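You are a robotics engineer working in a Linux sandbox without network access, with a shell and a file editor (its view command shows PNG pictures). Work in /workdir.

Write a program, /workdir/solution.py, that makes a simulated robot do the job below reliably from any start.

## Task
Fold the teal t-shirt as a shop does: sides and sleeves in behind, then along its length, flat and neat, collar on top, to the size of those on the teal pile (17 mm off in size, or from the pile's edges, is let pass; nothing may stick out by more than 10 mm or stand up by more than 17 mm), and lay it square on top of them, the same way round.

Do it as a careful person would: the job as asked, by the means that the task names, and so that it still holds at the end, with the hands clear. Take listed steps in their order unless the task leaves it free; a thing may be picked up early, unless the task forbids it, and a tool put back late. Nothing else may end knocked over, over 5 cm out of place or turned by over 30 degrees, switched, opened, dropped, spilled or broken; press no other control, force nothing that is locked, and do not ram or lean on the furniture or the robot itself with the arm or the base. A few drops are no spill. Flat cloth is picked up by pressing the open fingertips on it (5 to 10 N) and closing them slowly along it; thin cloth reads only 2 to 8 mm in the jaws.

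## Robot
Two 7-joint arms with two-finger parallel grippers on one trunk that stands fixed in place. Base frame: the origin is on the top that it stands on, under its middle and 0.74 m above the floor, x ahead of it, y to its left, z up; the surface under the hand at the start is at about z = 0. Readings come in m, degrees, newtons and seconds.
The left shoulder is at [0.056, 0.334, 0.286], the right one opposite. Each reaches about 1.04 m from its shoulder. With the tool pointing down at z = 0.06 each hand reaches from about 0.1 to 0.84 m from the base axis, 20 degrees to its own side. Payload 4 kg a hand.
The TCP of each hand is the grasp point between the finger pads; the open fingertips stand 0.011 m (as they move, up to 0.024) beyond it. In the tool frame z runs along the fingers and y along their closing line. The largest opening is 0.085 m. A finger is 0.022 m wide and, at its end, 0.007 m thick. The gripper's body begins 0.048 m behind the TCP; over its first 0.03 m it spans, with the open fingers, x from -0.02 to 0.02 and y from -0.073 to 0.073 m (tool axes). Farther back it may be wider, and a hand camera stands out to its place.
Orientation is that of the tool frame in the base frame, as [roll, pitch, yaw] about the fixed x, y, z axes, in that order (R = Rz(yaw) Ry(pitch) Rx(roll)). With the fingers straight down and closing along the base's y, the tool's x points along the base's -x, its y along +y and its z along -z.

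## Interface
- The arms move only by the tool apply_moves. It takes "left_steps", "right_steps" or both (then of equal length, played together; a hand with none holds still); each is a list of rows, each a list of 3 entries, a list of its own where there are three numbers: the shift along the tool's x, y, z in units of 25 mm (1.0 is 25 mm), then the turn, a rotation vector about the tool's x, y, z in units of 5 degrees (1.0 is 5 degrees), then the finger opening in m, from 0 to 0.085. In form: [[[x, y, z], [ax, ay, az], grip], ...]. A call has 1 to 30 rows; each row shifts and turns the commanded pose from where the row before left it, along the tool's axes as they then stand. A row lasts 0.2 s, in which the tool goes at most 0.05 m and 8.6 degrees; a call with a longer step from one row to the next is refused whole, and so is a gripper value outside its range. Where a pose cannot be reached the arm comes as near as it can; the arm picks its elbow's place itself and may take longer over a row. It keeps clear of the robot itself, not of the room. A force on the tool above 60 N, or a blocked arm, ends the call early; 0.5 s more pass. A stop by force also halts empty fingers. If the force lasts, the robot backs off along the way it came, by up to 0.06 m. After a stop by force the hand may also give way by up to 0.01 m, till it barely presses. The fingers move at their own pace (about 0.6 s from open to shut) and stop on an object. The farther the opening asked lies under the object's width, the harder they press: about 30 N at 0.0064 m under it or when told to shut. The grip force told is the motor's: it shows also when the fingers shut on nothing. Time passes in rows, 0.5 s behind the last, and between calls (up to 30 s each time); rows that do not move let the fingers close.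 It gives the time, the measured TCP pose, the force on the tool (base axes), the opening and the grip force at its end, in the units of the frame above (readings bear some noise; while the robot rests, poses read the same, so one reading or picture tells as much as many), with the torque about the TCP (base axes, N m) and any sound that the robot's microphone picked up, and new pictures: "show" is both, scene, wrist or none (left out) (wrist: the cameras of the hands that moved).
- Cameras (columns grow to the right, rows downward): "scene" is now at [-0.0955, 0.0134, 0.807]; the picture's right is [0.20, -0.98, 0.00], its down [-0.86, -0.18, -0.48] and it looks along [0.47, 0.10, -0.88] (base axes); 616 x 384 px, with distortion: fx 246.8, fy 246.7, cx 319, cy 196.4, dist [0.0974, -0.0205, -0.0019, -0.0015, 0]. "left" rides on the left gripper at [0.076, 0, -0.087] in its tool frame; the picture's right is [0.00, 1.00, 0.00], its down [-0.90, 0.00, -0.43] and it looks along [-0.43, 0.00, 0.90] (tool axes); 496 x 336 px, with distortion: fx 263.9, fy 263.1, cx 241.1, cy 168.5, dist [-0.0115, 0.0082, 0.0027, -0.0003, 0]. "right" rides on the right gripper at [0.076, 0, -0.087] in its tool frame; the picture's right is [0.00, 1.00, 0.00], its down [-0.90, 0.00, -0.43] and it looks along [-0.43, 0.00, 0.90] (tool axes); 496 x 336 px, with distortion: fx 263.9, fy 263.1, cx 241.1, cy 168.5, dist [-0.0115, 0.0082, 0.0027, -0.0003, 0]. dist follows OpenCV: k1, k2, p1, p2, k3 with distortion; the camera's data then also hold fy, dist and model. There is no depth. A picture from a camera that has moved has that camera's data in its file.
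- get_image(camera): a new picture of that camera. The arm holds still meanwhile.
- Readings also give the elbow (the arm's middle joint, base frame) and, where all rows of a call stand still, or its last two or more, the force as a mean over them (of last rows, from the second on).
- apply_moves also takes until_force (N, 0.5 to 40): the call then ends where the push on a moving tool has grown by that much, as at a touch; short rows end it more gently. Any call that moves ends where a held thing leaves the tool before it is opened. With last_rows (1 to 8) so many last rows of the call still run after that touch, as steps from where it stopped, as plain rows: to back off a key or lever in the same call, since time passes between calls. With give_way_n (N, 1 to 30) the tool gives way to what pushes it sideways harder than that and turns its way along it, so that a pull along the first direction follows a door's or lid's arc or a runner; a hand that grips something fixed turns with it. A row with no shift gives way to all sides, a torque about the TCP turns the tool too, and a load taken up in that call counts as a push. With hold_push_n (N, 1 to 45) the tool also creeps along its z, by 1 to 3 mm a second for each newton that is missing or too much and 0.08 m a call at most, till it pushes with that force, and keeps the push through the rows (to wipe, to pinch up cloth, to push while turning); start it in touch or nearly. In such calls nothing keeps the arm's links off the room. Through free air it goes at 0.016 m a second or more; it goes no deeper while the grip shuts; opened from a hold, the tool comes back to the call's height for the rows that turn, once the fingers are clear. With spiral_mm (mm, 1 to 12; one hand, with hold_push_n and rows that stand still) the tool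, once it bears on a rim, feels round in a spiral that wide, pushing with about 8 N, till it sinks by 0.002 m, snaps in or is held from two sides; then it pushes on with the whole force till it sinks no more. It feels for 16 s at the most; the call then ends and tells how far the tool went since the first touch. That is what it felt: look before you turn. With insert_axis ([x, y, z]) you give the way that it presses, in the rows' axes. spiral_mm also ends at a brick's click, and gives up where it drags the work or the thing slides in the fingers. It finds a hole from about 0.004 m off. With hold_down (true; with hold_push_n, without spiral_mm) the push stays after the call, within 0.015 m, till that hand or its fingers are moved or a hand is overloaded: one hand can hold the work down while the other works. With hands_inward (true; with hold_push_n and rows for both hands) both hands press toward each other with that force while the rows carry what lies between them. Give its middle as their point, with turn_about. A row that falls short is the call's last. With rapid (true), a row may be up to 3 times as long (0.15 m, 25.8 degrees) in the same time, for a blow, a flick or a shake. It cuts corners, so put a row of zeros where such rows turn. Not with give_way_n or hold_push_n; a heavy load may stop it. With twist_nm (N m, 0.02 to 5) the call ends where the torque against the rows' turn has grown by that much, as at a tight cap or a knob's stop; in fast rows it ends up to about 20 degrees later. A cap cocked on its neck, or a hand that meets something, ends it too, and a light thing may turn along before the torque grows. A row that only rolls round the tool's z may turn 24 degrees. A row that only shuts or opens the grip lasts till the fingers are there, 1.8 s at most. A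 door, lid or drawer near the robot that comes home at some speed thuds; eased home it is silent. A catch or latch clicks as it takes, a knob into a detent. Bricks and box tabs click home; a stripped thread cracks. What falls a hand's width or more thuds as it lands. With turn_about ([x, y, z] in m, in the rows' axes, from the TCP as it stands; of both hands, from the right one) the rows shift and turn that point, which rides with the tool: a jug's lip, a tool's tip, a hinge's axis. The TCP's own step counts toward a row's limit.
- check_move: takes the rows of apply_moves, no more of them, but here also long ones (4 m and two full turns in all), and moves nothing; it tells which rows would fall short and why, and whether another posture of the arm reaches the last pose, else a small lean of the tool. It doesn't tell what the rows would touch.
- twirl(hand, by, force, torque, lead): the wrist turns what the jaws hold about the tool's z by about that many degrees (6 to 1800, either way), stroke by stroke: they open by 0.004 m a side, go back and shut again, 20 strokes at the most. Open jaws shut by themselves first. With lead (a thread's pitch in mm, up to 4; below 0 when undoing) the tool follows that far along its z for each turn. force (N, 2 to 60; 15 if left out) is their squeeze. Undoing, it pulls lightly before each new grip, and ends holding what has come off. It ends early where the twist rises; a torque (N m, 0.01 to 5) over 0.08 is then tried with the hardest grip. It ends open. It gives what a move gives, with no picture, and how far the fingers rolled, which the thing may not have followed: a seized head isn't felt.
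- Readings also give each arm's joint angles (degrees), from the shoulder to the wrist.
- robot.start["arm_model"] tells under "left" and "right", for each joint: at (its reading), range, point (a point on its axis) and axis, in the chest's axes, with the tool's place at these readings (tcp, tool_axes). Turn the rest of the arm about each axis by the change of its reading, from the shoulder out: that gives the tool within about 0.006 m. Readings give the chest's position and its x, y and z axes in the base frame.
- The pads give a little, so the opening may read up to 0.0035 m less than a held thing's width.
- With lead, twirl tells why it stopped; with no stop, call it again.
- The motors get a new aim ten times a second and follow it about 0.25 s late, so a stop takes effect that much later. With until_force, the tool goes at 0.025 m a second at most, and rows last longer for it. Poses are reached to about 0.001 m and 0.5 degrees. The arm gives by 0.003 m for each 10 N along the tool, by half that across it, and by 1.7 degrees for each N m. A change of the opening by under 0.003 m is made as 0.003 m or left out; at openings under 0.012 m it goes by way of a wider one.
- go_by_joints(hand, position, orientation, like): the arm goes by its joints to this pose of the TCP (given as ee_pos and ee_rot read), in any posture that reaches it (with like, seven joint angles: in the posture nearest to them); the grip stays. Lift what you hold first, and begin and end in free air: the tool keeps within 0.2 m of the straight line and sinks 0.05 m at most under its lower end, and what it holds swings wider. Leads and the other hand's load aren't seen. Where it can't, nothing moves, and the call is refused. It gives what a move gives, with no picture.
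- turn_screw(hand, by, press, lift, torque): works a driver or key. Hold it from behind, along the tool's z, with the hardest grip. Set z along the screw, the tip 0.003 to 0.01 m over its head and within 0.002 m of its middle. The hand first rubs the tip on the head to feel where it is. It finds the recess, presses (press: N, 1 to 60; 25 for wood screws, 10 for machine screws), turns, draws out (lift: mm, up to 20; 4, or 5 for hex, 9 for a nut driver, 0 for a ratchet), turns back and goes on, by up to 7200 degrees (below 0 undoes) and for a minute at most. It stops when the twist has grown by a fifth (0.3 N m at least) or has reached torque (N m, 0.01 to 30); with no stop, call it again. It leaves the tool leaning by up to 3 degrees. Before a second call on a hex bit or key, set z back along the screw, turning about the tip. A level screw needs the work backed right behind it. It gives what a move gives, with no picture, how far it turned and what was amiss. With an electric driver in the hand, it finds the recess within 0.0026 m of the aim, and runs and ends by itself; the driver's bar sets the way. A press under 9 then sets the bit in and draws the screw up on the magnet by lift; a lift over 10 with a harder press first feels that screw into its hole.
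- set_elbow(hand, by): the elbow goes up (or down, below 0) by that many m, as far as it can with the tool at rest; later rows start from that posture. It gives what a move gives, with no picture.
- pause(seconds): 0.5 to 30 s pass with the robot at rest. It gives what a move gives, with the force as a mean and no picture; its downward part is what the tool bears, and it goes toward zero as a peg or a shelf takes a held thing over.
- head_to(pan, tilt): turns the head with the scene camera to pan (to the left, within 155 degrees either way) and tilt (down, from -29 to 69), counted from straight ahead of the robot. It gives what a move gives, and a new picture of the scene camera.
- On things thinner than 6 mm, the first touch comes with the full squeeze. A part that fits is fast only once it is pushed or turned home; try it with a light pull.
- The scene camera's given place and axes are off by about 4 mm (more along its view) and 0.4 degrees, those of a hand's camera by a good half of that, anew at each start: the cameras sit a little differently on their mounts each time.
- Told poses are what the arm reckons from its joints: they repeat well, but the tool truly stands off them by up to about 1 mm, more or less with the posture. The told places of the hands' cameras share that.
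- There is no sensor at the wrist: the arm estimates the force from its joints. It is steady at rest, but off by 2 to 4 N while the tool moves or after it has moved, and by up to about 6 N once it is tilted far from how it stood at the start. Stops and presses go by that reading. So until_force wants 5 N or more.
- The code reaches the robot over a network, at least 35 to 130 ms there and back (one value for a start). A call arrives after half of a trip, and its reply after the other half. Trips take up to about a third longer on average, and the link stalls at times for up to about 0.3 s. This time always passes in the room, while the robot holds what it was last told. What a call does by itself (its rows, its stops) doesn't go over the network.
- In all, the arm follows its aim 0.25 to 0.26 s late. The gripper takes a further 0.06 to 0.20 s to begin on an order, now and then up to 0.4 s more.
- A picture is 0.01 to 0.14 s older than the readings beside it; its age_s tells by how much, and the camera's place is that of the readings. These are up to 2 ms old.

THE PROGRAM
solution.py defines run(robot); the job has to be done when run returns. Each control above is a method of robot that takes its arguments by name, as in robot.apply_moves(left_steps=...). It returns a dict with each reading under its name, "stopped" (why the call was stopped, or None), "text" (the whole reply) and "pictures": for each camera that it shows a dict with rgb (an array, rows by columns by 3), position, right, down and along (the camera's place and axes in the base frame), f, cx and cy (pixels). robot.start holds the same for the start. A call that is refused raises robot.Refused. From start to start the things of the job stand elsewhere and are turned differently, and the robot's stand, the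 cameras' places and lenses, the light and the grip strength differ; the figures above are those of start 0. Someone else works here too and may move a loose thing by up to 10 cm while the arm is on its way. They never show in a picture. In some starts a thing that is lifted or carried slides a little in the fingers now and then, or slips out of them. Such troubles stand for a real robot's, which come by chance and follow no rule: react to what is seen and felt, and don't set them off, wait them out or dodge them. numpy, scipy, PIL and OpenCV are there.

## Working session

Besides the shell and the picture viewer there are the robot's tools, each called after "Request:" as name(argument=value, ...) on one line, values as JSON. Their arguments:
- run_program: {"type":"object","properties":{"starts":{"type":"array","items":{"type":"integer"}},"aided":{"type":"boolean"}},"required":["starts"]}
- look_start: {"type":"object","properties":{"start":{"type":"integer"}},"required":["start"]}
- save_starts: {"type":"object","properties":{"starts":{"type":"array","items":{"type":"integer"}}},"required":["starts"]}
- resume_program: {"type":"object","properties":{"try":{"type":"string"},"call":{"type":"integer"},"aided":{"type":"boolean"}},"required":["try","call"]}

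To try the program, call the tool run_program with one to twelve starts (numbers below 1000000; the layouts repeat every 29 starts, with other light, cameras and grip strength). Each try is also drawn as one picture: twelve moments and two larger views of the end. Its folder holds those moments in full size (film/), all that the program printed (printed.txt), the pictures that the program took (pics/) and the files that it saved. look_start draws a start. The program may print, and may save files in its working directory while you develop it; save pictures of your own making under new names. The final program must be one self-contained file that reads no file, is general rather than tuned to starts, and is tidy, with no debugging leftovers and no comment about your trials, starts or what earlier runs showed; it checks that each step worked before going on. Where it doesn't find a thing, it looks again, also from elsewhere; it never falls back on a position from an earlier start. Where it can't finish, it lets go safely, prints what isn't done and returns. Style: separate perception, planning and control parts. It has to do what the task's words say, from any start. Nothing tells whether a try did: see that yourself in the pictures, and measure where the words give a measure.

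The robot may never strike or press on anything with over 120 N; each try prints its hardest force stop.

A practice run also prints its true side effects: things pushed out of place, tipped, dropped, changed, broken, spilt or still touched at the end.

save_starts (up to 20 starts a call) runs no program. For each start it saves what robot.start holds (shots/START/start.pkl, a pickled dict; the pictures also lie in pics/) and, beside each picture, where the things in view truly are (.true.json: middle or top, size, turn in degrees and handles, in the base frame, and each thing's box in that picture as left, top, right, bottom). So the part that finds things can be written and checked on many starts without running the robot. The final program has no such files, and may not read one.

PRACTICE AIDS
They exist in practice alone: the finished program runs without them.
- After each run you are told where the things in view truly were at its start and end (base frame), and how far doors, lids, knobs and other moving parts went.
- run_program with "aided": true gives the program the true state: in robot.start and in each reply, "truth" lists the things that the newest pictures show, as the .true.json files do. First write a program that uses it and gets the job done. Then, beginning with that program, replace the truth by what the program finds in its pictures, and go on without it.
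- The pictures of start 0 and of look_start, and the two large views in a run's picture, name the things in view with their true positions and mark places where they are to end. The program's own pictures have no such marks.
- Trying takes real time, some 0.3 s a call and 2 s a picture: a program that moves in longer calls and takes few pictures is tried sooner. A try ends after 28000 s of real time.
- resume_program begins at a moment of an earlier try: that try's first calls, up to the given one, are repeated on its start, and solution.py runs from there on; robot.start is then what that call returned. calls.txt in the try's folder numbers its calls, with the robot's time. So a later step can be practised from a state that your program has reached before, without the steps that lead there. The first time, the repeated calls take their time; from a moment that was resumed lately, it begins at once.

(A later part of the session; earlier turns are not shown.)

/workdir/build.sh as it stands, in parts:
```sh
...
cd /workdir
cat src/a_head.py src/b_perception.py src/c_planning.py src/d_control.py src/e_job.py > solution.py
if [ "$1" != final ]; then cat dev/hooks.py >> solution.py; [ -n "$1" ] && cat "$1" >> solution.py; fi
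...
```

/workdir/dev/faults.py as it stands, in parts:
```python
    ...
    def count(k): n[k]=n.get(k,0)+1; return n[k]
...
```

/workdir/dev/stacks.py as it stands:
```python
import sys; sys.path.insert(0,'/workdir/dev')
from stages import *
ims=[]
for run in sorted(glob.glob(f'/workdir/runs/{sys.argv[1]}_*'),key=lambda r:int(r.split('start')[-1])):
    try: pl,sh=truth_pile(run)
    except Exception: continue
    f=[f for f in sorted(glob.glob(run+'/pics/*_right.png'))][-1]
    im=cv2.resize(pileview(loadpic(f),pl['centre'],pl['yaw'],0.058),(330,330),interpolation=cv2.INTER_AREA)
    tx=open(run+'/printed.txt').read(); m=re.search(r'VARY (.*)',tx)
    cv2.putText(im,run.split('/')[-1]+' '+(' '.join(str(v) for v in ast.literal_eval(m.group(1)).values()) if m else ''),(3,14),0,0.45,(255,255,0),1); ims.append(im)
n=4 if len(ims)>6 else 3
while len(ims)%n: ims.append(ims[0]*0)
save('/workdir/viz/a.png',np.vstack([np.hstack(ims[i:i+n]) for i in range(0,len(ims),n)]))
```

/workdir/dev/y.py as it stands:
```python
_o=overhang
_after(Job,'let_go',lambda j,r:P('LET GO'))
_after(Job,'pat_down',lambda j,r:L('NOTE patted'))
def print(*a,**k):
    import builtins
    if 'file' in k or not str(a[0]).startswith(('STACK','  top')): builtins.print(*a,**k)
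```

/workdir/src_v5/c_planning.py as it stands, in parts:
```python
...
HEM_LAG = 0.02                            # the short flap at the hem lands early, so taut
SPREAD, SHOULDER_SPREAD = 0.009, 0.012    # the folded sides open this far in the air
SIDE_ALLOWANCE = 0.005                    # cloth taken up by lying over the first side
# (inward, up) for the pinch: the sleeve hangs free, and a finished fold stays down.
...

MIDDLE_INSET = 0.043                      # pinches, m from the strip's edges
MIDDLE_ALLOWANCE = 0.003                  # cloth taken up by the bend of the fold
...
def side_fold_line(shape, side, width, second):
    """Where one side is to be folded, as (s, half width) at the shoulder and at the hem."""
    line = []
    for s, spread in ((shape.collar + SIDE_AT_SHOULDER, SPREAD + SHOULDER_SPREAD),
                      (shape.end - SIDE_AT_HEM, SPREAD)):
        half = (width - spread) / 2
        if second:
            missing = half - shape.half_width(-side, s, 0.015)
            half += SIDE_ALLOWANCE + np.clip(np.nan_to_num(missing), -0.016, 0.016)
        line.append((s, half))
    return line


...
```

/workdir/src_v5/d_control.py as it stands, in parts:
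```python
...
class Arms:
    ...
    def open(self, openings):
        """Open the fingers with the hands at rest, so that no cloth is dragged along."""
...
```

Request:
run_program(starts=[312,313,314,315,316,317,318,319,320,321,322,323])

```text
start 312: the program ran to its end; ended at 282 s after 127 calls; force stops 0; side effects: none; picture: runs/050_start312/film.png
truly, at the start (base frame, m): teal t-shirt middle [0.373, -0.019, 0.002], its own corners (two of the hem, then the upper outer ends) [[0.601, -0.19, 0.002], [0.607, 0.143, 0.002], [0.263, 0.235, 0.003], [0.254, -0.269, 0.003]], the middle of its top edge [0.17, -0.015, 0.002], 100% lying open; dye lot cards box middle [0.565, 0.385, 0.03], turned -90.0 degrees; folded teal t-shirt middle [0.485, -0.362, 0.031], turned 75.0 degrees; folded teal t-shirt middle [0.475, -0.362, 0.01], turned 73.0 degrees; purple shade leaf middle [0.386, 0.495, 0.016], turned -91.0 degrees; orange shade leaf middle [0.312, 0.495, 0.016], turned -89.0 degrees; leaf rest middle [0.275, 0.495, 0.007], turned -90.0 degrees; blue shade leaf middle [0.238, 0.495, 0.016], turned -93.0 degrees
truly, at the end (base frame, m): teal t-shirt middle [0.491, -0.368, 0.052], its own corners (two of the hem, then the upper outer ends) [[0.375, -0.415, 0.043], [0.415, -0.305, 0.057], [0.456, -0.345, 0.054], [0.449, -0.321, 0.057]], the middle of its top edge [0.385, -0.328, 0.043], 29% lying open; dye lot cards box middle [0.565, 0.385, 0.03], turned -90.0 degrees; purple shade leaf middle [0.386, 0.495, 0.016], turned -91.0 degrees; folded teal t-shirt middle [0.485, -0.362, 0.031], turned 75.0 degrees; orange shade leaf middle [0.312, 0.495, 0.016], turned -89.0 degrees; folded teal t-shirt middle [0.475, -0.362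, 0.01], turned 73.0 degrees; leaf rest middle [0.275, 0.495, 0.007], turned -90.0 degrees; blue shade leaf middle [0.238, 0.495, 0.016], turned -93.0 degrees; yellow shade leaf middle [0.164, 0.495, 0.016], turned -88.0 degrees
The shirt lies folded on the pile.

start 313: the program ran to its end; ended at 263 s after 115 calls; force stops 0; side effects: none; picture: runs/050_start313/film.png
truly, at the start (base frame, m): teal t-shirt middle [0.36, 0.061, 0.002], its own corners (two of the hem, then the upper outer ends) [[0.59, -0.108, 0.002], [0.593, 0.225, 0.002], [0.248, 0.314, 0.003], [0.242, -0.19, 0.003]], the middle of its top edge [0.157, 0.063, 0.002], 100% lying open; folded teal t-shirt middle [0.408, -0.325, 0.031], turned 90.0 degrees; folded teal t-shirt middle [0.398, -0.328, 0.01], turned 87.0 degrees; dye lot cards box middle [0.615, 0.435, 0.03], turned -90.0 degrees; purple shade leaf middle [0.436, 0.545, 0.016], turned -91.0 degrees; orange shade leaf middle [0.362, 0.545, 0.016], turned -89.0 degrees; leaf rest middle [0.325, 0.545, 0.007], turned -90.0 degrees; blue shade leaf middle [0.288, 0.545, 0.016], turned -93.0 degrees
truly, at the end (base frame, m): teal t-shirt middle [0.413, -0.326, 0.052], its own corners (two of the hem, then the upper outer ends) [[0.323, -0.362, 0.047], [0.319, -0.29, 0.048], [0.355, -0.366, 0.049], [0.365, -0.283, 0.056]], the middle of its top edge [0.297, -0.323, 0.043], 28% lying open; folded teal t-shirt middle [0.408, -0.325, 0.031], turned 90.0 degrees; dye lot cards box middle [0.615, 0.435, 0.03], turned -90.0 degrees; purple shade leaf middle [0.436, 0.545, 0.016], turned -91.0 degrees; folded teal t-shirt middle [0.398, -0.328, 0.01], turned 87.0 degrees; orange shade leaf middle [0.362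, 0.545, 0.016], turned -89.0 degrees; leaf rest middle [0.325, 0.545, 0.007], turned -90.0 degrees; blue shade leaf middle [0.288, 0.545, 0.016], turned -93.0 degrees; yellow shade leaf middle [0.214, 0.545, 0.016], turned -88.0 degrees
The shirt lies folded on the pile.

start 314: the program ran to its end; ended at 250 s after 117 calls; force stops 0; side effects: none; picture: runs/050_start314/film.png
truly, at the start (base frame, m): teal t-shirt middle [0.366, -0.016, 0.002], its own corners (two of the hem, then the upper outer ends) [[0.596, -0.185, 0.002], [0.599, 0.148, 0.002], [0.254, 0.238, 0.003], [0.249, -0.267, 0.003]], the middle of its top edge [0.163, -0.014, 0.002], 100% lying open; folded teal t-shirt middle [0.45, -0.4, 0.031], turned 98.0 degrees; folded teal t-shirt middle [0.438, -0.41, 0.01], turned 96.0 degrees; dye lot cards box middle [0.565, 0.385, 0.03], turned -90.0 degrees; purple shade leaf middle [0.386, 0.495, 0.016], turned -91.0 degrees; orange shade leaf middle [0.312, 0.495, 0.016], turned -89.0 degrees; leaf rest middle [0.275, 0.495, 0.007], turned -90.0 degrees
truly, at the end (base frame, m): teal t-shirt middle [0.449, -0.397, 0.053], its own corners (two of the hem, then the upper outer ends) [[0.343, -0.474, 0.041], [0.348, -0.363, 0.043], [0.404, -0.415, 0.049], [0.404, -0.355, 0.06]], the middle of its top edge [0.345, -0.432, 0.044], 28% lying open; dye lot cards box middle [0.565, 0.385, 0.03], turned -90.0 degrees; purple shade leaf middle [0.386, 0.495, 0.016], turned -91.0 degrees; folded teal t-shirt middle [0.45, -0.4, 0.031], turned 98.0 degrees; orange shade leaf middle [0.312, 0.495, 0.016], turned -89.0 degrees; folded teal t-shirt middle [0.438, -0.41, 0.01], turned 96.0 degrees; leaf rest middle [0.275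, 0.495, 0.007], turned -90.0 degrees; blue shade leaf middle [0.238, 0.495, 0.016], turned -93.0 degrees; yellow shade leaf middle [0.164, 0.495, 0.016], turned -88.0 degrees
The shirt lies folded on the pile.

start 315: the program ran to its end; ended at 244 s after 115 calls; force stops 0; side effects: none; picture: runs/050_start315/film.png
truly, at the start (base frame, m): teal t-shirt middle [0.399, -0.001, 0.002], its own corners (two of the hem, then the upper outer ends) [[0.645, -0.146, 0.002], [0.614, 0.186, 0.002], [0.262, 0.24, 0.003], [0.307, -0.262, 0.003]], the middle of its top edge [0.197, -0.019, 0.002], 100% lying open; folded teal t-shirt middle [0.439, -0.364, 0.031], turned 100.0 degrees; folded teal t-shirt middle [0.428, -0.376, 0.01], turned 98.0 degrees; dye lot cards box middle [0.565, 0.385, 0.03], turned -90.0 degrees
truly, at the end (base frame, m): teal t-shirt middle [0.444, -0.36, 0.052], its own corners (two of the hem, then the upper outer ends) [[0.374, -0.418, 0.059], [0.337, -0.321, 0.043], [0.417, -0.349, 0.06], [0.387, -0.341, 0.055]], the middle of its top edge [0.333, -0.386, 0.043], 29% lying open; dye lot cards box middle [0.565, 0.385, 0.03], turned -90.0 degrees; purple shade leaf middle [0.386, 0.495, 0.016], turned -91.0 degrees; folded teal t-shirt middle [0.439, -0.364, 0.031], turned 100.0 degrees; orange shade leaf middle [0.312, 0.495, 0.016], turned -89.0 degrees; folded teal t-shirt middle [0.428, -0.376, 0.01], turned 98.0 degrees; leaf rest middle [0.275, 0.495, 0.007], turned -90.0 degrees; blue shade leaf middle [0.238, 0.495, 0.016], turned -93.0 degrees; yellow shade leaf middle [0.164, 0.495, 0.016], turned -88.0 degrees
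The shirt lies folded on the pile.

start 316: the program ran to its end; ended at 267 s after 127 calls; force stops 0; side effects: none; picture: runs/050_start316/film.png
truly, at the start (base frame, m): teal t-shirt middle [0.329, -0.019, 0.002], its own corners (two of the hem, then the upper outer ends) [[0.568, -0.175, 0.002], [0.553, 0.157, 0.002], [0.203, 0.228, 0.003], [0.226, -0.277, 0.003]], the middle of its top edge [0.126, -0.029, 0.002], 100% lying open; folded teal t-shirt middle [0.504, -0.401, 0.031], turned 91.0 degrees; dye lot cards box middle [0.565, 0.385, 0.03], turned -90.0 degrees; folded teal t-shirt middle [0.494, -0.405, 0.01], turned 89.0 degrees; purple shade leaf middle [0.386, 0.495, 0.016], turned -91.0 degrees
truly, at the end (base frame, m): teal t-shirt middle [0.509, -0.403, 0.053], its own corners (two of the hem, then the upper outer ends) [[0.411, -0.476, 0.052], [0.428, -0.359, 0.052], [0.465, -0.413, 0.047], [0.453, -0.379, 0.06]], the middle of its top edge [0.393, -0.412, 0.043], 29% lying open; dye lot cards box middle [0.565, 0.385, 0.03], turned -90.0 degrees; purple shade leaf middle [0.386, 0.495, 0.016], turned -91.0 degrees; folded teal t-shirt middle [0.505, -0.401, 0.031], turned 91.0 degrees; orange shade leaf middle [0.312, 0.495, 0.016], turned -89.0 degrees; folded teal t-shirt middle [0.494, -0.405, 0.01], turned 89.0 degrees; leaf rest middle [0.275, 0.495, 0.007], turned -90.0 degrees; blue shade leaf middle [0.238, 0.495, 0.016], turned -93.0 degrees
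The shirt lies folded on the pile.

start 317: the program ran to its end; ended at 314 s after 143 calls; force stops 0; side effects: none; picture: runs/050_start317/film.png
truly, at the start (base frame, m): teal t-shirt middle [0.276, 0.031, 0.002], its own corners (two of the hem, then the upper outer ends) [[0.509, -0.134, 0.002], [0.506, 0.199, 0.002], [0.159, 0.282, 0.003], [0.163, -0.222, 0.003]], the middle of its top edge [0.073, 0.03, 0.002], 100% lying open; dye lot cards box middle [0.465, 0.435, 0.03], turned -90.0 degrees; folded teal t-shirt middle [0.285, -0.354, 0.031], turned 93.0 degrees; folded teal t-shirt middle [0.274, -0.359, 0.01], turned 91.0 degrees; purple shade leaf middle [0.286, 0.545, 0.016], turned -91.0 degrees; orange shade leaf middle [0.212, 0.545, 0.016], turned -89.0 degrees
truly, at the end (base frame, m): teal t-shirt middle [0.285, -0.35, 0.053], its own corners (two of the hem, then the upper outer ends) [[0.19, -0.411, 0.043], [0.202, -0.307, 0.055], [0.234, -0.366, 0.047], [0.212, -0.332, 0.055]], the middle of its top edge [0.173, -0.349, 0.043], 29% lying open; dye lot cards box middle [0.465, 0.435, 0.03], turned -90.0 degrees; folded teal t-shirt middle [0.285, -0.353, 0.031], turned 93.0 degrees; folded teal t-shirt middle [0.274, -0.359, 0.01], turned 91.0 degrees; purple shade leaf middle [0.286, 0.545, 0.016], turned -91.0 degrees; orange shade leaf middle [0.212, 0.545, 0.016], turned -89.0 degrees; leaf rest middle [0.175, 0.545, 0.007], turned -90.0 degrees; blue shade leaf middle [0.138, 0.545, 0.016], turned -93.0 degrees
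The shirt lies folded on the pile.

start 318: the program ran to its end; ended at 324 s after 143 calls; force stops 0; side effects: none; picture: runs/050_start318/film.png
truly, at the start (base frame, m): teal t-shirt middle [0.403, -0.05, 0.002], its own corners (two of the hem, then the upper outer ends) [[0.623, -0.231, 0.002], [0.645, 0.101, 0.002], [0.305, 0.21, 0.003], [0.272, -0.294, 0.003]], the middle of its top edge [0.2, -0.036, 0.002], 100% lying open; folded teal t-shirt middle [0.564, -0.399, 0.031], turned 85.0 degrees; folded teal t-shirt middle [0.554, -0.398, 0.01], turned 82.0 degrees; dye lot cards box middle [0.615, 0.335, 0.03], turned -90.0 degrees; purple shade leaf middle [0.436, 0.445, 0.016], turned -91.0 degrees; orange shade leaf middle [0.362, 0.445, 0.016], turned -89.0 degrees; leaf rest middle [0.325, 0.445, 0.007], turned -90.0 degrees; blue shade leaf middle [0.288, 0.445, 0.016], turned -93.0 degrees; yellow shade leaf middle [0.214, 0.445, 0.016], turned -88.0 degrees
truly, at the end (base frame, m): teal t-shirt middle [0.568, -0.401, 0.053], its own corners (two of the hem, then the upper outer ends) [[0.478, -0.501, 0.025], [0.475, -0.336, 0.047], [0.505, -0.395, 0.047], [0.508, -0.396, 0.056]], the middle of its top edge [0.455, -0.393, 0.043], 29% lying open; purple shade leaf middle [0.436, 0.445, 0.016], turned -91.0 degrees; orange shade leaf middle [0.362, 0.445, 0.016], turned -89.0 degrees; leaf rest middle [0.325, 0.445, 0.007], turned -90.0 degrees; blue shade leaf middle [0.288, 0.445, 0.016], turned -93.0 degrees; folded teal t-shirt middle [0.565, -0.399, 0.031], turned 85.0 degrees; dye lot cards box middle [0.615, 0.335, 0.03], turned -90.0 degrees; folded teal t-shirt middle [0.554, -0.398, 0.01], turned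 82.0 degrees; yellow shade leaf middle [0.214, 0.445, 0.016], turned -88.0 degrees; back cover middle [0.41, 0.68, 0.036], turned -90.0 degrees; cover rest middle [0.41, 0.68, 0.007], turned -90.0 degrees; leaflet middle [0.609, 0.68, 0.133], turned -90.0 degrees; binding jig middle [0.305, 0.68, 0.032], turned -90.0 degrees
The shirt lies folded on the pile.

start 319: the program ran to its end; ended at 327 s after 151 calls; force stops 0; side effects: none; picture: runs/050_start319/film.png
truly, at the start (base frame, m): teal t-shirt middle [0.376, 0.048, 0.002], its own corners (two of the hem, then the upper outer ends) [[0.608, -0.117, 0.002], [0.607, 0.216, 0.002], [0.26, 0.299, 0.003], [0.262, -0.205, 0.003]], the middle of its top edge [0.173, 0.047, 0.002], 100% lying open; dye lot cards box middle [0.615, 0.435, 0.03], turned -90.0 degrees; folded teal t-shirt middle [0.528, -0.328, 0.031], turned 85.0 degrees; folded teal t-shirt middle [0.518, -0.327, 0.01], turned 83.0 degrees; purple shade leaf middle [0.436, 0.545, 0.016], turned -91.0 degrees; orange shade leaf middle [0.362, 0.545, 0.016], turned -89.0 degrees; leaf rest middle [0.325, 0.545, 0.007], turned -90.0 degrees; blue shade leaf middle [0.288, 0.545, 0.016], turned -93.0 degrees
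truly, at the end (base frame, m): teal t-shirt middle [0.532, -0.331, 0.052], its own corners (two of the hem, then the upper outer ends) [[0.441, -0.417, 0.036], [0.451, -0.282, 0.051], [0.48, -0.339, 0.047], [0.482, -0.307, 0.052]], the middle of its top edge [0.417, -0.333, 0.043], 30% lying open; folded teal t-shirt middle [0.529, -0.328, 0.031], turned 85.0 degrees; dye lot cards box middle [0.615, 0.435, 0.03], turned -90.0 degrees; purple shade leaf middle [0.436, 0.545, 0.016], turned -91.0 degrees; folded teal t-shirt middle [0.518, -0.327, 0.01], turned 83.0 degrees; orange shade leaf middle [0.362, 0.545, 0.016], turned -89.0 degrees; leaf rest middle [0.325, 0.545, 0.007], turned -90.0 degrees; blue shade leaf middle [0.288, 0.545, 0.016], turned -93.0 degrees; yellow shade leaf middle [0.214, 0.545, 0.016], turned -88.0 degrees
The shirt lies folded on the pile.

start 320: the program ran to its end; ended at 272 s after 127 calls; force stops 0; side effects: none; picture: runs/050_start320/film.png
truly, at the start (base frame, m): teal t-shirt middle [0.399, 0.039, 0.002], its own corners (two of the hem, then the upper outer ends) [[0.636, -0.12, 0.002], [0.625, 0.212, 0.002], [0.276, 0.287, 0.003], [0.292, -0.217, 0.003]], the middle of its top edge [0.196, 0.032, 0.002], 100% lying open; folded teal t-shirt middle [0.38, -0.352, 0.031], turned 91.0 degrees; folded teal t-shirt middle [0.37, -0.356, 0.01], turned 88.0 degrees; dye lot cards box middle [0.565, 0.435, 0.03], turned -90.0 degrees
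truly, at the end (base frame, m): teal t-shirt middle [0.383, -0.354, 0.053], its own corners (two of the hem, then the upper outer ends) [[0.286, -0.407, 0.054], [0.32, -0.312, 0.051], [0.318, -0.367, 0.047], [0.334, -0.308, 0.06]], the middle of its top edge [0.266, -0.377, 0.042], 29% lying open; dye lot cards box middle [0.565, 0.435, 0.03], turned -90.0 degrees; folded teal t-shirt middle [0.381, -0.352, 0.031], turned 91.0 degrees; purple shade leaf middle [0.386, 0.545, 0.016], turned -91.0 degrees; folded teal t-shirt middle [0.37, -0.356, 0.01], turned 88.0 degrees; orange shade leaf middle [0.312, 0.545, 0.016], turned -89.0 degrees; leaf rest middle [0.275, 0.545, 0.007], turned -90.0 degrees; blue shade leaf middle [0.238, 0.545, 0.016], turned -93.0 degrees; yellow shade leaf middle [0.164, 0.545, 0.016], turned -88.0 degrees
The shirt lies folded on the pile.

start 321: the program ran to its end; ended at 329 s after 151 calls; force stops 0; side effects: none; picture: runs/050_start321/film.png
truly, at the start (base frame, m): teal t-shirt middle [0.395, -0.007, 0.002], its own corners (two of the hem, then the upper outer ends) [[0.64, -0.152, 0.002], [0.611, 0.18, 0.002], [0.258, 0.235, 0.003], [0.304, -0.268, 0.003]], the middle of its top edge [0.193, -0.025, 0.002], 100% lying open; folded teal t-shirt middle [0.501, -0.336, 0.031], turned 91.0 degrees; folded teal t-shirt middle [0.491, -0.34, 0.01], turned 88.0 degrees; dye lot cards box middle [0.565, 0.385, 0.03], turned -90.0 degrees
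truly, at the end (base frame, m): teal t-shirt middle [0.498, -0.339, 0.052], its own corners (two of the hem, then the upper outer ends) [[0.399, -0.407, 0.048], [0.394, -0.301, 0.046], [0.432, -0.358, 0.049], [0.445, -0.332, 0.051]], the middle of its top edge [0.391, -0.346, 0.043], 29% lying open; dye lot cards box middle [0.565, 0.385, 0.03], turned -90.0 degrees; purple shade leaf middle [0.386, 0.495, 0.016], turned -91.0 degrees; folded teal t-shirt middle [0.503, -0.338, 0.031], turned 92.0 degrees; orange shade leaf middle [0.312, 0.495, 0.016], turned -89.0 degrees; folded teal t-shirt middle [0.492, -0.342, 0.01], turned 89.0 degrees; leaf rest middle [0.275, 0.495, 0.007], turned -90.0 degrees; blue shade leaf middle [0.238, 0.495, 0.016], turned -93.0 degrees; yellow shade leaf middle [0.164, 0.495, 0.016], turned -88.0 degrees
The shirt lies folded on the pile.

start 322: the program ran to its end; ended at 246 s after 109 calls; force stops 0; side effects: none; picture: runs/050_start322/film.png
truly, at the start (base frame, m): teal t-shirt middle [0.398, -0.01, 0.002], its own corners (two of the hem, then the upper outer ends) [[0.619, -0.19, 0.002], [0.639, 0.143, 0.002], [0.298, 0.249, 0.003], [0.268, -0.255, 0.003]], the middle of its top edge [0.195, 0.002, 0.002], 100% lying open; dye lot cards box middle [0.565, 0.385, 0.03], turned -90.0 degrees; folded teal t-shirt middle [0.511, -0.411, 0.031], turned 90.0 degrees; purple shade leaf middle [0.386, 0.495, 0.016], turned -91.0 degrees; folded teal t-shirt middle [0.501, -0.413, 0.01], turned 87.0 degrees; orange shade leaf middle [0.312, 0.495, 0.016], turned -89.0 degrees; leaf rest middle [0.275, 0.495, 0.007], turned -90.0 degrees; blue shade leaf middle [0.238, 0.495, 0.016], turned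 -93.0 degrees
truly, at the end (base frame, m): teal t-shirt middle [0.518, -0.409, 0.054], its own corners (two of the hem, then the upper outer ends) [[0.419, -0.454, 0.046], [0.426, -0.368, 0.05], [0.503, -0.412, 0.055], [0.461, -0.378, 0.059]], the middle of its top edge [0.401, -0.416, 0.044], 28% lying open; dye lot cards box middle [0.565, 0.385, 0.03], turned -90.0 degrees; purple shade leaf middle [0.386, 0.495, 0.016], turned -91.0 degrees; folded teal t-shirt middle [0.512, -0.411, 0.031], turned 90.0 degrees; orange shade leaf middle [0.312, 0.495, 0.016], turned -89.0 degrees; folded teal t-shirt middle [0.501, -0.413, 0.01], turned 87.0 degrees; leaf rest middle [0.275, 0.495, 0.007], turned -90.0 degrees; blue shade leaf middle [0.238, 0.495, 0.016], turned -93.0 degrees; yellow shade leaf middle [0.164, 0.495, 0.016], turned -88.0 degrees
The shirt lies folded on the pile.

start 323: the program ran to its end; ended at 319 s after 145 calls; force stops 0; side effects: none; picture: runs/050_start323/film.png
truly, at the start (base frame, m): teal t-shirt middle [0.405, 0.04, 0.002], its own corners (two of the hem, then the upper outer ends) [[0.646, -0.113, 0.002], [0.626, 0.219, 0.002], [0.276, 0.285, 0.003], [0.305, -0.219, 0.003]], the middle of its top edge [0.202, 0.028, 0.002], 100% lying open; folded teal t-shirt middle [0.517, -0.342, 0.031], turned 98.0 degrees; folded teal t-shirt middle [0.506, -0.353, 0.01], turned 96.0 degrees; dye lot cards box middle [0.615, 0.435, 0.03], turned -90.0 degrees
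truly, at the end (base frame, m): teal t-shirt middle [0.52, -0.342, 0.053], its own corners (two of the hem, then the upper outer ends) [[0.444, -0.444, 0.043], [0.417, -0.311, 0.048], [0.451, -0.361, 0.048], [0.453, -0.355, 0.055]], the middle of its top edge [0.409, -0.345, 0.044], 29% lying open; folded teal t-shirt middle [0.521, -0.34, 0.031], turned 99.0 degrees; dye lot cards box middle [0.615, 0.435, 0.03], turned -90.0 degrees; purple shade leaf middle [0.436, 0.545, 0.016], turned -91.0 degrees; folded teal t-shirt middle [0.506, -0.352, 0.01], turned 96.0 degrees; orange shade leaf middle [0.362, 0.545, 0.016], turned -89.0 degrees; leaf rest middle [0.325, 0.545, 0.007], turned -90.0 degrees; blue shade leaf middle [0.288, 0.545, 0.016], turned -93.0 degrees; yellow shade leaf middle [0.214, 0.545, 0.016], turned -88.0 degrees
The shirt lies folded on the pile.
```

```bash
cd /workdir && python3 dev/prof.py 050; python3 dev/stacks.py 050
```

```text
050_start312   L  94  95  93  91  89  87  84 R 100 102 103 100 100  95  96 far 112 120 118 near 109 112 yaw -0.6 off  -4 top - 
050_start313   L  92  93  95  95  92  87  85 R  97  99  98  95  92  91  90 far 113 117 115 near 109 110 yaw  0.3 off  -2 top - 
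050_start314   L  99 100 100  98  94  90  90 R  99  98  97  94  92  89  88 far 107 110 107 near 117 120 yaw  0.1 off   1 top - 
050_start315   L  96  99 101  98  95  95  95 R 101 103 101 100  96  92  92 far 113 117 118 near 116 111 yaw  1.3 off  -0 top - 
050_start316   L  98  99  98  91  88  88  87 R 104 105 103 101  98  95  94 far 112 117 114 near 120 113 yaw -0.3 off  -4 top - 
050_start317   L  98 100 101 100 100  98  93 R  92  93  93  91  86  84  82 far 109 113 110 near 110 114 yaw  1.2 off   5 top - 
050_start318   L  93  93  91  92  90  87  86 R  94 105 103  98  96  94  95 far 108 114 111 near 119 112 yaw -0.1 off  -4 top - 
050_start319   L  94  96  96  94  92  91  90 R 101 106 108 104 100  99  97 far 114 119 120 near 111 104 yaw  0.3 off  -5 top - 
050_start320   L  95  98  99  95  92  88  89 R  90  93  94  94  93  90  89 far 114 117 115 near 103 103 yaw -1.3 off   1 top - 
050_start321   L  95  94  93  91  91  88  84 R 110 109 107 105 101  99  97 far 110 115 114 near 120 115 yaw  0.5 off  -7 top - 
050_start322   L  93  98  97  91  86  84  83 R  91  94  94  92  91  90  89 far 113 119 115 near 111 105 yaw -1.9 off  -1 top - 
050_start323   L  96  97  95  94  97  95  91 R 103 105 104 101  97  95  94 far 114 118 116 near 108 111 yaw  1.4 off  -2 top - 
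mean [95, 97, 97, 94, 92, 90, 88, 99, 101, 100, 98, 95, 93, 92, 112, 116, 114, 113, 111, 0, -2]
sd   [2.2, 2.5, 3.1, 3.0, 3.8, 4.0, 3.6, 5.6, 5.3, 5.0, 4.4, 4.4, 4.0, 4.2, 2.4, 2.9, 3.4, 5.3, 4.8, 1.0, 3.0]
```

View /workdir/viz/a.png

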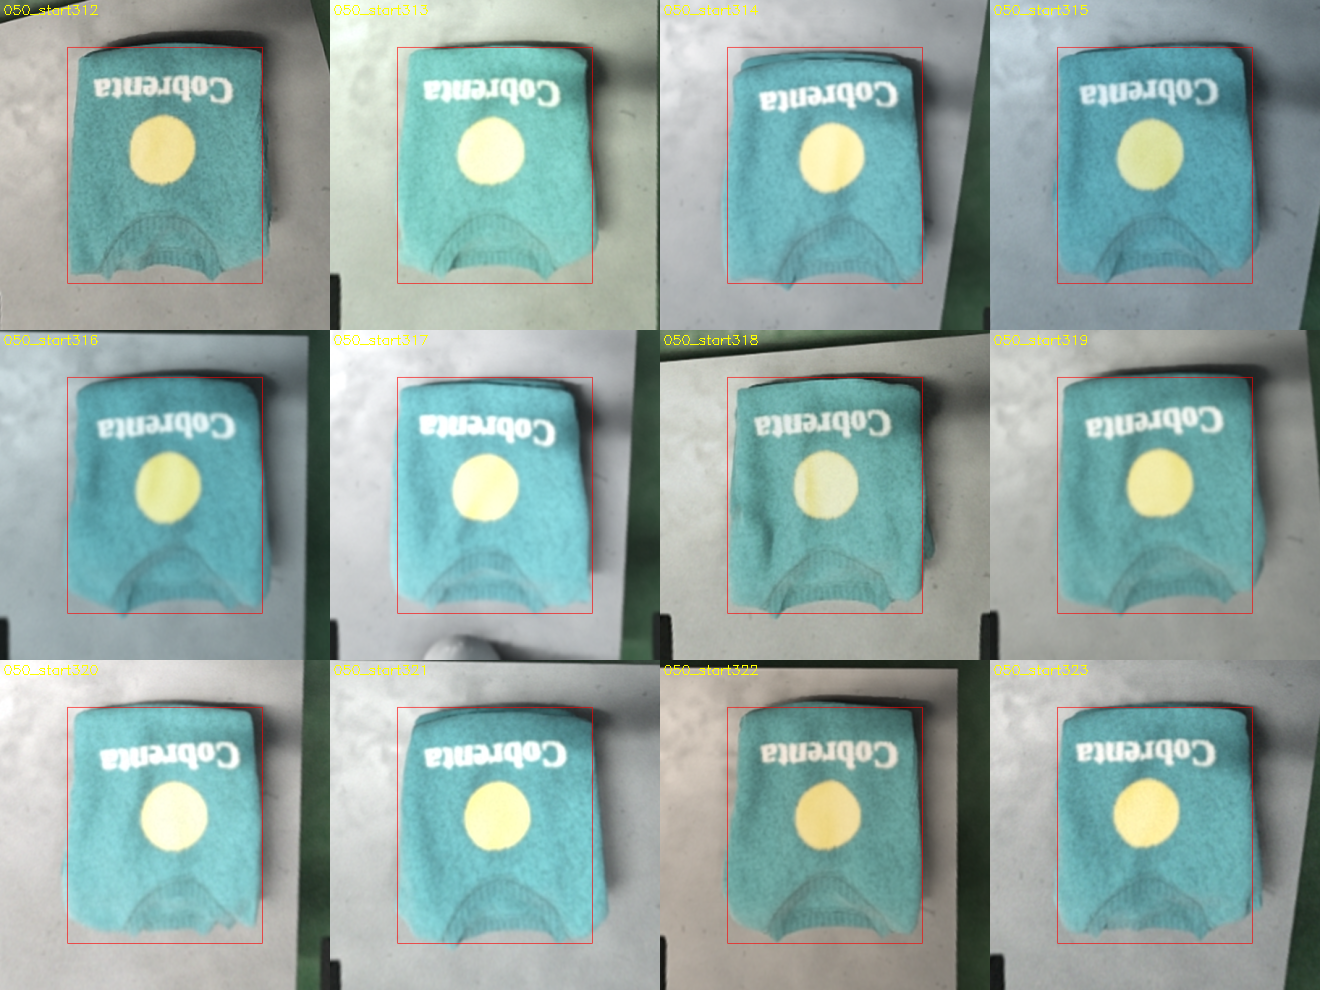

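```bash
cd /workdir && python3 - <<'E'
def sub(f,a,b):
    s=open(f).read(); assert s.count(a)==1,(f,a); open(f,'w').write(s.replace(a,b))
c='src/c_planning.py'
sub(c,"SPREAD, SHOULDER_SPREAD = 0.009, 0.012    # the folded sides open this far in the air\n",
 "SHOULDER_SPREAD, HEM_SPREAD = 0.02, 0.028     # the folded sides open this far in the air\n")
sub(c,"SPREAD + SHOULDER_SPREAD),","SHOULDER_SPREAD),")
sub(c,"SIDE_AT_HEM, SPREAD)):","SIDE_AT_HEM, HEM_SPREAD)):")
sub(c,"MIDDLE_INSET = 0.043 ","MIDDLE_INSET = 0.047 ")
E
./build.sh dev/y.py
```

```text
1049 solution.py
```

Request:
run_program(starts=[318,319,321,323,312,306,106,89,94,115], aided=true)

```text
start 318: the program ran to its end; ended at 269 s after 121 calls; force stops 0; side effects: none; picture: runs/051_start318/film.png
truly, at the start (base frame, m): teal t-shirt middle [0.403, -0.05, 0.002], its own corners (two of the hem, then the upper outer ends) [[0.623, -0.231, 0.002], [0.645, 0.101, 0.002], [0.305, 0.21, 0.003], [0.272, -0.294, 0.003]], the middle of its top edge [0.2, -0.036, 0.002], 100% lying open; folded teal t-shirt middle [0.564, -0.399, 0.031], turned 85.0 degrees; folded teal t-shirt middle [0.554, -0.398, 0.01], turned 82.0 degrees; dye lot cards box middle [0.615, 0.335, 0.03], turned -90.0 degrees; purple shade leaf middle [0.436, 0.445, 0.016], turned -91.0 degrees; orange shade leaf middle [0.362, 0.445, 0.016], turned -89.0 degrees; leaf rest middle [0.325, 0.445, 0.007], turned -90.0 degrees; blue shade leaf middle [0.288, 0.445, 0.016], turned -93.0 degrees; yellow shade leaf middle [0.214, 0.445, 0.016], turned -88.0 degrees
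truly, at the end (base frame, m): teal t-shirt middle [0.565, -0.404, 0.054], its own corners (two of the hem, then the upper outer ends) [[0.498, -0.425, 0.057], [0.49, -0.365, 0.051], [0.517, -0.425, 0.054], [0.5, -0.365, 0.057]], the middle of its top edge [0.45, -0.391, 0.043], 29% lying open; purple shade leaf middle [0.436, 0.445, 0.016], turned -91.0 degrees; orange shade leaf middle [0.362, 0.445, 0.016], turned -89.0 degrees; leaf rest middle [0.325, 0.445, 0.007], turned -90.0 degrees; blue shade leaf middle [0.288, 0.445, 0.016], turned -93.0 degrees; folded teal t-shirt middle [0.565, -0.399, 0.031], turned 85.0 degrees; dye lot cards box middle [0.615, 0.335, 0.03], turned -90.0 degrees; folded teal t-shirt middle [0.554, -0.398, 0.01], turned 82.0 degrees; yellow shade leaf middle [0.214, 0.445, 0.016], turned -88.0 degrees; back cover middle [0.41, 0.68, 0.036], turned -90.0 degrees; cover rest middle [0.41, 0.68, 0.007], turned -90.0 degrees; leaflet middle [0.609, 0.68, 0.133], turned -90.0 degrees; binding jig middle [0.305, 0.68, 0.032], turned -90.0 degrees
The shirt lies folded on the pile.

start 319: the program ran to its end; ended at 124 s after 50 calls; force stops 0; side effects: none; picture: runs/051_start319/film.png
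truly, at the start (base frame, m): teal t-shirt middle [0.376, 0.048, 0.002], its own corners (two of the hem, then the upper outer ends) [[0.608, -0.117, 0.002], [0.607, 0.216, 0.002], [0.26, 0.299, 0.003], [0.262, -0.205, 0.003]], the middle of its top edge [0.173, 0.047, 0.002], 100% lying open; dye lot cards box middle [0.615, 0.435, 0.03], turned -90.0 degrees; folded teal t-shirt middle [0.528, -0.328, 0.031], turned 85.0 degrees; folded teal t-shirt middle [0.518, -0.327, 0.01], turned 83.0 degrees; purple shade leaf middle [0.436, 0.545, 0.016], turned -91.0 degrees; orange shade leaf middle [0.362, 0.545, 0.016], turned -89.0 degrees; leaf rest middle [0.325, 0.545, 0.007], turned -90.0 degrees; blue shade leaf middle [0.288, 0.545, 0.016], turned -93.0 degrees
truly, at the end (base frame, m): teal t-shirt middle [0.377, 0.042, 0.007], its own corners (two of the hem, then the upper outer ends) [[0.608, 0.021, 0.002], [0.603, 0.041, 0.002], [0.276, -0.023, 0.001], [0.259, 0.098, 0.005]], the middle of its top edge [0.179, 0.048, 0.002], 47% lying open; folded teal t-shirt middle [0.528, -0.328, 0.031], turned 85.0 degrees; folded teal t-shirt middle [0.518, -0.327, 0.01], turned 83.0 degrees; dye lot cards box middle [0.615, 0.435, 0.03], turned -90.0 degrees; purple shade leaf middle [0.436, 0.545, 0.016], turned -91.0 degrees; orange shade leaf middle [0.362, 0.545, 0.016], turned -89.0 degrees; leaf rest middle [0.325, 0.545, 0.007], turned -90.0 degrees; blue shade leaf middle [0.288, 0.545, 0.016], turned -93.0 degrees; yellow shade leaf middle [0.214, 0.545, 0.016], turned -88.0 degrees
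LET GO
Not done (the teal shirt is nowhere in sight): fold the right side in, fold the shirt onto the pile, flatten it, square it with the pile

start 321: the program ran to its end; ended at 291 s after 131 calls; force stops 0; side effects: none; picture: runs/051_start321/film.png
truly, at the start (base frame, m): teal t-shirt middle [0.395, -0.007, 0.002], its own corners (two of the hem, then the upper outer ends) [[0.64, -0.152, 0.002], [0.611, 0.18, 0.002], [0.258, 0.235, 0.003], [0.304, -0.268, 0.003]], the middle of its top edge [0.193, -0.025, 0.002], 100% lying open; folded teal t-shirt middle [0.501, -0.336, 0.031], turned 91.0 degrees; folded teal t-shirt middle [0.491, -0.34, 0.01], turned 88.0 degrees; dye lot cards box middle [0.565, 0.385, 0.03], turned -90.0 degrees
truly, at the end (base frame, m): teal t-shirt middle [0.502, -0.336, 0.054], its own corners (two of the hem, then the upper outer ends) [[0.441, -0.385, 0.055], [0.404, -0.297, 0.05], [0.454, -0.351, 0.059], [0.434, -0.314, 0.057]], the middle of its top edge [0.39, -0.336, 0.043], 28% lying open; dye lot cards box middle [0.565, 0.385, 0.03], turned -90.0 degrees; purple shade leaf middle [0.386, 0.495, 0.016], turned -91.0 degrees; folded teal t-shirt middle [0.502, -0.336, 0.031], turned 91.0 degrees; orange shade leaf middle [0.312, 0.495, 0.016], turned -89.0 degrees; folded teal t-shirt middle [0.491, -0.34, 0.01], turned 88.0 degrees; leaf rest middle [0.275, 0.495, 0.007], turned -90.0 degrees; blue shade leaf middle [0.238, 0.495, 0.016], turned -93.0 degrees; yellow shade leaf middle [0.164, 0.495, 0.016], turned -88.0 degrees
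The shirt lies folded on the pile.

start 323: the program ran to its end; ended at 291 s after 133 calls; force stops 0; side effects: none; picture: runs/051_start323/film.png
truly, at the start (base frame, m): teal t-shirt middle [0.405, 0.04, 0.002], its own corners (two of the hem, then the upper outer ends) [[0.646, -0.113, 0.002], [0.626, 0.219, 0.002], [0.276, 0.285, 0.003], [0.305, -0.219, 0.003]], the middle of its top edge [0.202, 0.028, 0.002], 100% lying open; folded teal t-shirt middle [0.517, -0.342, 0.031], turned 98.0 degrees; folded teal t-shirt middle [0.506, -0.353, 0.01], turned 96.0 degrees; dye lot cards box middle [0.615, 0.435, 0.03], turned -90.0 degrees
truly, at the end (base frame, m): teal t-shirt middle [0.516, -0.343, 0.052], its own corners (two of the hem, then the upper outer ends) [[0.435, -0.395, 0.046], [0.407, -0.315, 0.043], [0.462, -0.384, 0.05], [0.452, -0.331, 0.057]], the middle of its top edge [0.408, -0.357, 0.043], 29% lying open; folded teal t-shirt middle [0.517, -0.342, 0.031], turned 99.0 degrees; dye lot cards box middle [0.615, 0.435, 0.03], turned -90.0 degrees; purple shade leaf middle [0.436, 0.545, 0.016], turned -91.0 degrees; folded teal t-shirt middle [0.506, -0.353, 0.01], turned 96.0 degrees; orange shade leaf middle [0.362, 0.545, 0.016], turned -89.0 degrees; leaf rest middle [0.325, 0.545, 0.007], turned -90.0 degrees; blue shade leaf middle [0.288, 0.545, 0.016], turned -93.0 degrees; yellow shade leaf middle [0.214, 0.545, 0.016], turned -88.0 degrees
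The shirt lies folded on the pile.

start 312: the program ran to its end; ended at 269 s after 125 calls; force stops 0; side effects: none; picture: runs/051_start312/film.png
truly, at the start (base frame, m): teal t-shirt middle [0.373, -0.019, 0.002], its own corners (two of the hem, then the upper outer ends) [[0.601, -0.19, 0.002], [0.607, 0.143, 0.002], [0.263, 0.235, 0.003], [0.254, -0.269, 0.003]], the middle of its top edge [0.17, -0.015, 0.002], 100% lying open; dye lot cards box middle [0.565, 0.385, 0.03], turned -90.0 degrees; folded teal t-shirt middle [0.485, -0.362, 0.031], turned 75.0 degrees; folded teal t-shirt middle [0.475, -0.362, 0.01], turned 73.0 degrees; purple shade leaf middle [0.386, 0.495, 0.016], turned -91.0 degrees; orange shade leaf middle [0.312, 0.495, 0.016], turned -89.0 degrees; leaf rest middle [0.275, 0.495, 0.007], turned -90.0 degrees; blue shade leaf middle [0.238, 0.495, 0.016], turned -93.0 degrees
truly, at the end (base frame, m): teal t-shirt middle [0.495, -0.362, 0.053], its own corners (two of the hem, then the upper outer ends) [[0.379, -0.401, 0.043], [0.423, -0.292, 0.044], [0.425, -0.381, 0.05], [0.456, -0.308, 0.062]], the middle of its top edge [0.388, -0.33, 0.043], 28% lying open; dye lot cards box middle [0.565, 0.385, 0.03], turned -90.0 degrees; purple shade leaf middle [0.386, 0.495, 0.016], turned -91.0 degrees; folded teal t-shirt middle [0.485, -0.362, 0.031], turned 75.0 degrees; orange shade leaf middle [0.312, 0.495, 0.016], turned -89.0 degrees; folded teal t-shirt middle [0.475, -0.362, 0.01], turned 73.0 degrees; leaf rest middle [0.275, 0.495, 0.007], turned -90.0 degrees; blue shade leaf middle [0.238, 0.495, 0.016], turned -93.0 degrees; yellow shade leaf middle [0.164, 0.495, 0.016], turned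 -88.0 degrees
The shirt lies folded on the pile.

start 306: the program ran to its end; ended at 275 s after 129 calls; force stops 0; side effects: none; picture: runs/051_start306/film.png
truly, at the start (base frame, m): teal t-shirt middle [0.357, -0.058, 0.002], its own corners (two of the hem, then the upper outer ends) [[0.595, -0.216, 0.002], [0.582, 0.117, 0.002], [0.233, 0.189, 0.003], [0.252, -0.315, 0.003]], the middle of its top edge [0.154, -0.066, 0.002], 100% lying open; folded teal t-shirt middle [0.362, -0.441, 0.031], turned 103.0 degrees; folded teal t-shirt middle [0.352, -0.454, 0.01], turned 101.0 degrees; dye lot cards box middle [0.565, 0.335, 0.03], turned -90.0 degrees; purple shade leaf middle [0.386, 0.445, 0.016], turned -91.0 degrees; orange shade leaf middle [0.312, 0.445, 0.016], turned -89.0 degrees; leaf rest middle [0.275, 0.445, 0.007], turned -90.0 degrees; blue shade leaf middle [0.238, 0.445, 0.016], turned -93.0 degrees
truly, at the end (base frame, m): teal t-shirt middle [0.364, -0.434, 0.054], its own corners (two of the hem, then the upper outer ends) [[0.291, -0.499, 0.043], [0.294, -0.414, 0.048], [0.3, -0.452, 0.057], [0.285, -0.43, 0.057]], the middle of its top edge [0.243, -0.45, 0.04], 30% lying open; purple shade leaf middle [0.386, 0.445, 0.016], turned -91.0 degrees; dye lot cards box middle [0.565, 0.335, 0.03], turned -90.0 degrees; orange shade leaf middle [0.312, 0.445, 0.016], turned -89.0 degrees; folded teal t-shirt middle [0.362, -0.441, 0.031], turned 103.0 degrees; leaf rest middle [0.275, 0.445, 0.007], turned -90.0 degrees; blue shade leaf middle [0.238, 0.445, 0.016], turned -93.0 degrees; folded teal t-shirt middle [0.352, -0.454, 0.01], turned 100.0 degrees; yellow shade leaf middle [0.164, 0.445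, 0.016], turned -88.0 degrees; leaflet middle [0.559, 0.68, 0.133], turned -90.0 degrees; back cover middle [0.36, 0.68, 0.036], turned -90.0 degrees; cover rest middle [0.36, 0.68, 0.007], turned -90.0 degrees
The shirt lies folded on the pile.

start 106: the program ran to its end; ended at 269 s after 123 calls; force stops 0; side effects: none; picture: runs/051_start106/film.png
truly, at the start (base frame, m): teal t-shirt middle [0.332, 0.0, 0.002], its own corners (two of the hem, then the upper outer ends) [[0.57, -0.158, 0.002], [0.557, 0.175, 0.002], [0.208, 0.247, 0.003], [0.227, -0.257, 0.003]], the middle of its top edge [0.129, -0.008, 0.002], 100% lying open; folded teal t-shirt middle [0.363, -0.4, 0.031], turned 92.0 degrees; folded teal t-shirt middle [0.352, -0.405, 0.01], turned 90.0 degrees; dye lot cards box middle [0.565, 0.385, 0.03], turned -90.0 degrees; purple shade leaf middle [0.386, 0.495, 0.016], turned -91.0 degrees; orange shade leaf middle [0.312, 0.495, 0.016], turned -89.0 degrees
truly, at the end (base frame, m): teal t-shirt middle [0.363, -0.402, 0.053], its own corners (two of the hem, then the upper outer ends) [[0.279, -0.443, 0.046], [0.277, -0.37, 0.048], [0.318, -0.399, 0.059], [0.278, -0.382, 0.05]], the middle of its top edge [0.246, -0.398, 0.045], 29% lying open; dye lot cards box middle [0.565, 0.385, 0.03], turned -90.0 degrees; purple shade leaf middle [0.386, 0.495, 0.016], turned -91.0 degrees; folded teal t-shirt middle [0.363, -0.4, 0.031], turned 92.0 degrees; orange shade leaf middle [0.312, 0.495, 0.016], turned -89.0 degrees; folded teal t-shirt middle [0.352, -0.405, 0.01], turned 90.0 degrees; leaf rest middle [0.275, 0.495, 0.007], turned -90.0 degrees; blue shade leaf middle [0.238, 0.495, 0.016], turned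 -93.0 degrees
The shirt lies folded on the pile.

start 89: the program ran to its end; ended at 244 s after 109 calls; force stops 0; side effects: none; picture: runs/051_start89/film.png
truly, at the start (base frame, m): teal t-shirt middle [0.395, -0.007, 0.002], its own corners (two of the hem, then the upper outer ends) [[0.64, -0.152, 0.002], [0.611, 0.18, 0.002], [0.258, 0.235, 0.003], [0.304, -0.268, 0.003]], the middle of its top edge [0.193, -0.025, 0.002], 100% lying open; folded teal t-shirt middle [0.501, -0.336, 0.031], turned 91.0 degrees; folded teal t-shirt middle [0.491, -0.34, 0.01], turned 88.0 degrees; dye lot cards box middle [0.565, 0.385, 0.03], turned -90.0 degrees; purple shade leaf middle [0.386, 0.495, 0.016], turned -91.0 degrees; orange shade leaf middle [0.312, 0.495, 0.016], turned -89.0 degrees
truly, at the end (base frame, m): teal t-shirt middle [0.505, -0.335, 0.053], its own corners (two of the hem, then the upper outer ends) [[0.425, -0.371, 0.048], [0.427, -0.313, 0.05], [0.455, -0.384, 0.051], [0.446, -0.294, 0.061]], the middle of its top edge [0.389, -0.335, 0.043], 28% lying open; dye lot cards box middle [0.565, 0.385, 0.03], turned -90.0 degrees; purple shade leaf middle [0.386, 0.495, 0.016], turned -91.0 degrees; folded teal t-shirt middle [0.502, -0.336, 0.031], turned 91.0 degrees; orange shade leaf middle [0.312, 0.495, 0.016], turned -89.0 degrees; folded teal t-shirt middle [0.491, -0.34, 0.01], turned 88.0 degrees; leaf rest middle [0.275, 0.495, 0.007], turned -90.0 degrees; blue shade leaf middle [0.238, 0.495, 0.016], turned -93.0 degrees; yellow shade leaf middle [0.164, 0.495, 0.016], turned -88.0 degrees
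The shirt lies folded on the pile.

start 94: the program ran to its end; ended at 119 s after 50 calls; force stops 0; side effects: none; picture: runs/051_start94/film.png
truly, at the start (base frame, m): teal t-shirt middle [0.342, 0.092, 0.002], its own corners (two of the hem, then the upper outer ends) [[0.589, -0.05, 0.002], [0.555, 0.282, 0.002], [0.202, 0.331, 0.003], [0.254, -0.17, 0.003]], the middle of its top edge [0.14, 0.071, 0.002], 100% lying open; dye lot cards box middle [0.515, 0.485, 0.03], turned -90.0 degrees; purple shade leaf middle [0.336, 0.595, 0.016], turned -91.0 degrees; leaflet middle [0.509, 0.83, 0.133], turned -90.0 degrees; orange shade leaf middle [0.262, 0.595, 0.016], turned -89.0 degrees; folded teal t-shirt middle [0.296, -0.301, 0.031], turned 95.0 degrees; leaf rest middle [0.225, 0.595, 0.007], turned -90.0 degrees; folded teal t-shirt middle [0.284, -0.309, 0.01], turned 93.0 degrees; blue shade leaf middle [0.188, 0.595, 0.016], turned -93.0 degrees
truly, at the end (base frame, m): teal t-shirt middle [0.344, 0.087, 0.008], its own corners (two of the hem, then the upper outer ends) [[0.578, 0.087, 0.002], [0.571, 0.11, 0.001], [0.251, -0.003, 0.001], [0.226, 0.121, 0.005]], the middle of its top edge [0.147, 0.069, 0.002], 48% lying open; folded teal t-shirt middle [0.296, -0.301, 0.031], turned 95.0 degrees; folded teal t-shirt middle [0.284, -0.309, 0.01], turned 93.0 degrees; dye lot cards box middle [0.515, 0.485, 0.03], turned -90.0 degrees; purple shade leaf middle [0.336, 0.595, 0.016], turned -91.0 degrees; orange shade leaf middle [0.262, 0.595, 0.016], turned -89.0 degrees; leaf rest middle [0.225, 0.595, 0.007], turned -90.0 degrees; blue shade leaf middle [0.188, 0.595, 0.016], turned -93.0 degrees
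LET GO
Not done (the teal shirt is nowhere in sight): fold the right side in, fold the shirt onto the pile, flatten it, square it with the pile

start 115: the program ran to its end; ended at 240 s after 113 calls; force stops 0; side effects: none; picture: runs/051_start115/film.png
truly, at the start (base frame, m): teal t-shirt middle [0.403, -0.05, 0.002], its own corners (two of the hem, then the upper outer ends) [[0.623, -0.231, 0.002], [0.645, 0.101, 0.002], [0.305, 0.21, 0.003], [0.272, -0.294, 0.003]], the middle of its top edge [0.2, -0.036, 0.002], 100% lying open; folded teal t-shirt middle [0.564, -0.399, 0.031], turned 85.0 degrees; folded teal t-shirt middle [0.554, -0.398, 0.01], turned 82.0 degrees
truly, at the end (base frame, m): teal t-shirt middle [0.566, -0.401, 0.054], its own corners (two of the hem, then the upper outer ends) [[0.466, -0.429, 0.043], [0.494, -0.348, 0.044], [0.523, -0.397, 0.061], [0.51, -0.352, 0.058]], the middle of its top edge [0.452, -0.392, 0.043], 27% lying open; purple shade leaf middle [0.436, 0.445, 0.016], turned -91.0 degrees; orange shade leaf middle [0.362, 0.445, 0.016], turned -89.0 degrees; folded teal t-shirt middle [0.565, -0.399, 0.031], turned 85.0 degrees; leaf rest middle [0.325, 0.445, 0.007], turned -90.0 degrees; blue shade leaf middle [0.288, 0.445, 0.016], turned -93.0 degrees; dye lot cards box middle [0.615, 0.335, 0.03], turned -90.0 degrees; folded teal t-shirt middle [0.554, -0.398, 0.01], turned 82.0 degrees; yellow shade leaf middle [0.214, 0.445, 0.016], turned -88.0 degrees; back cover middle [0.41, 0.68, 0.036], turned -90.0 degrees; leaflet middle [0.609, 0.68, 0.133], turned -90.0 degrees; cover rest middle [0.41, 0.68, 0.007], turned -90.0 degrees; binding jig middle [0.305, 0.68, 0.032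], turned -90.0 degrees
The shirt lies folded on the pile.
```

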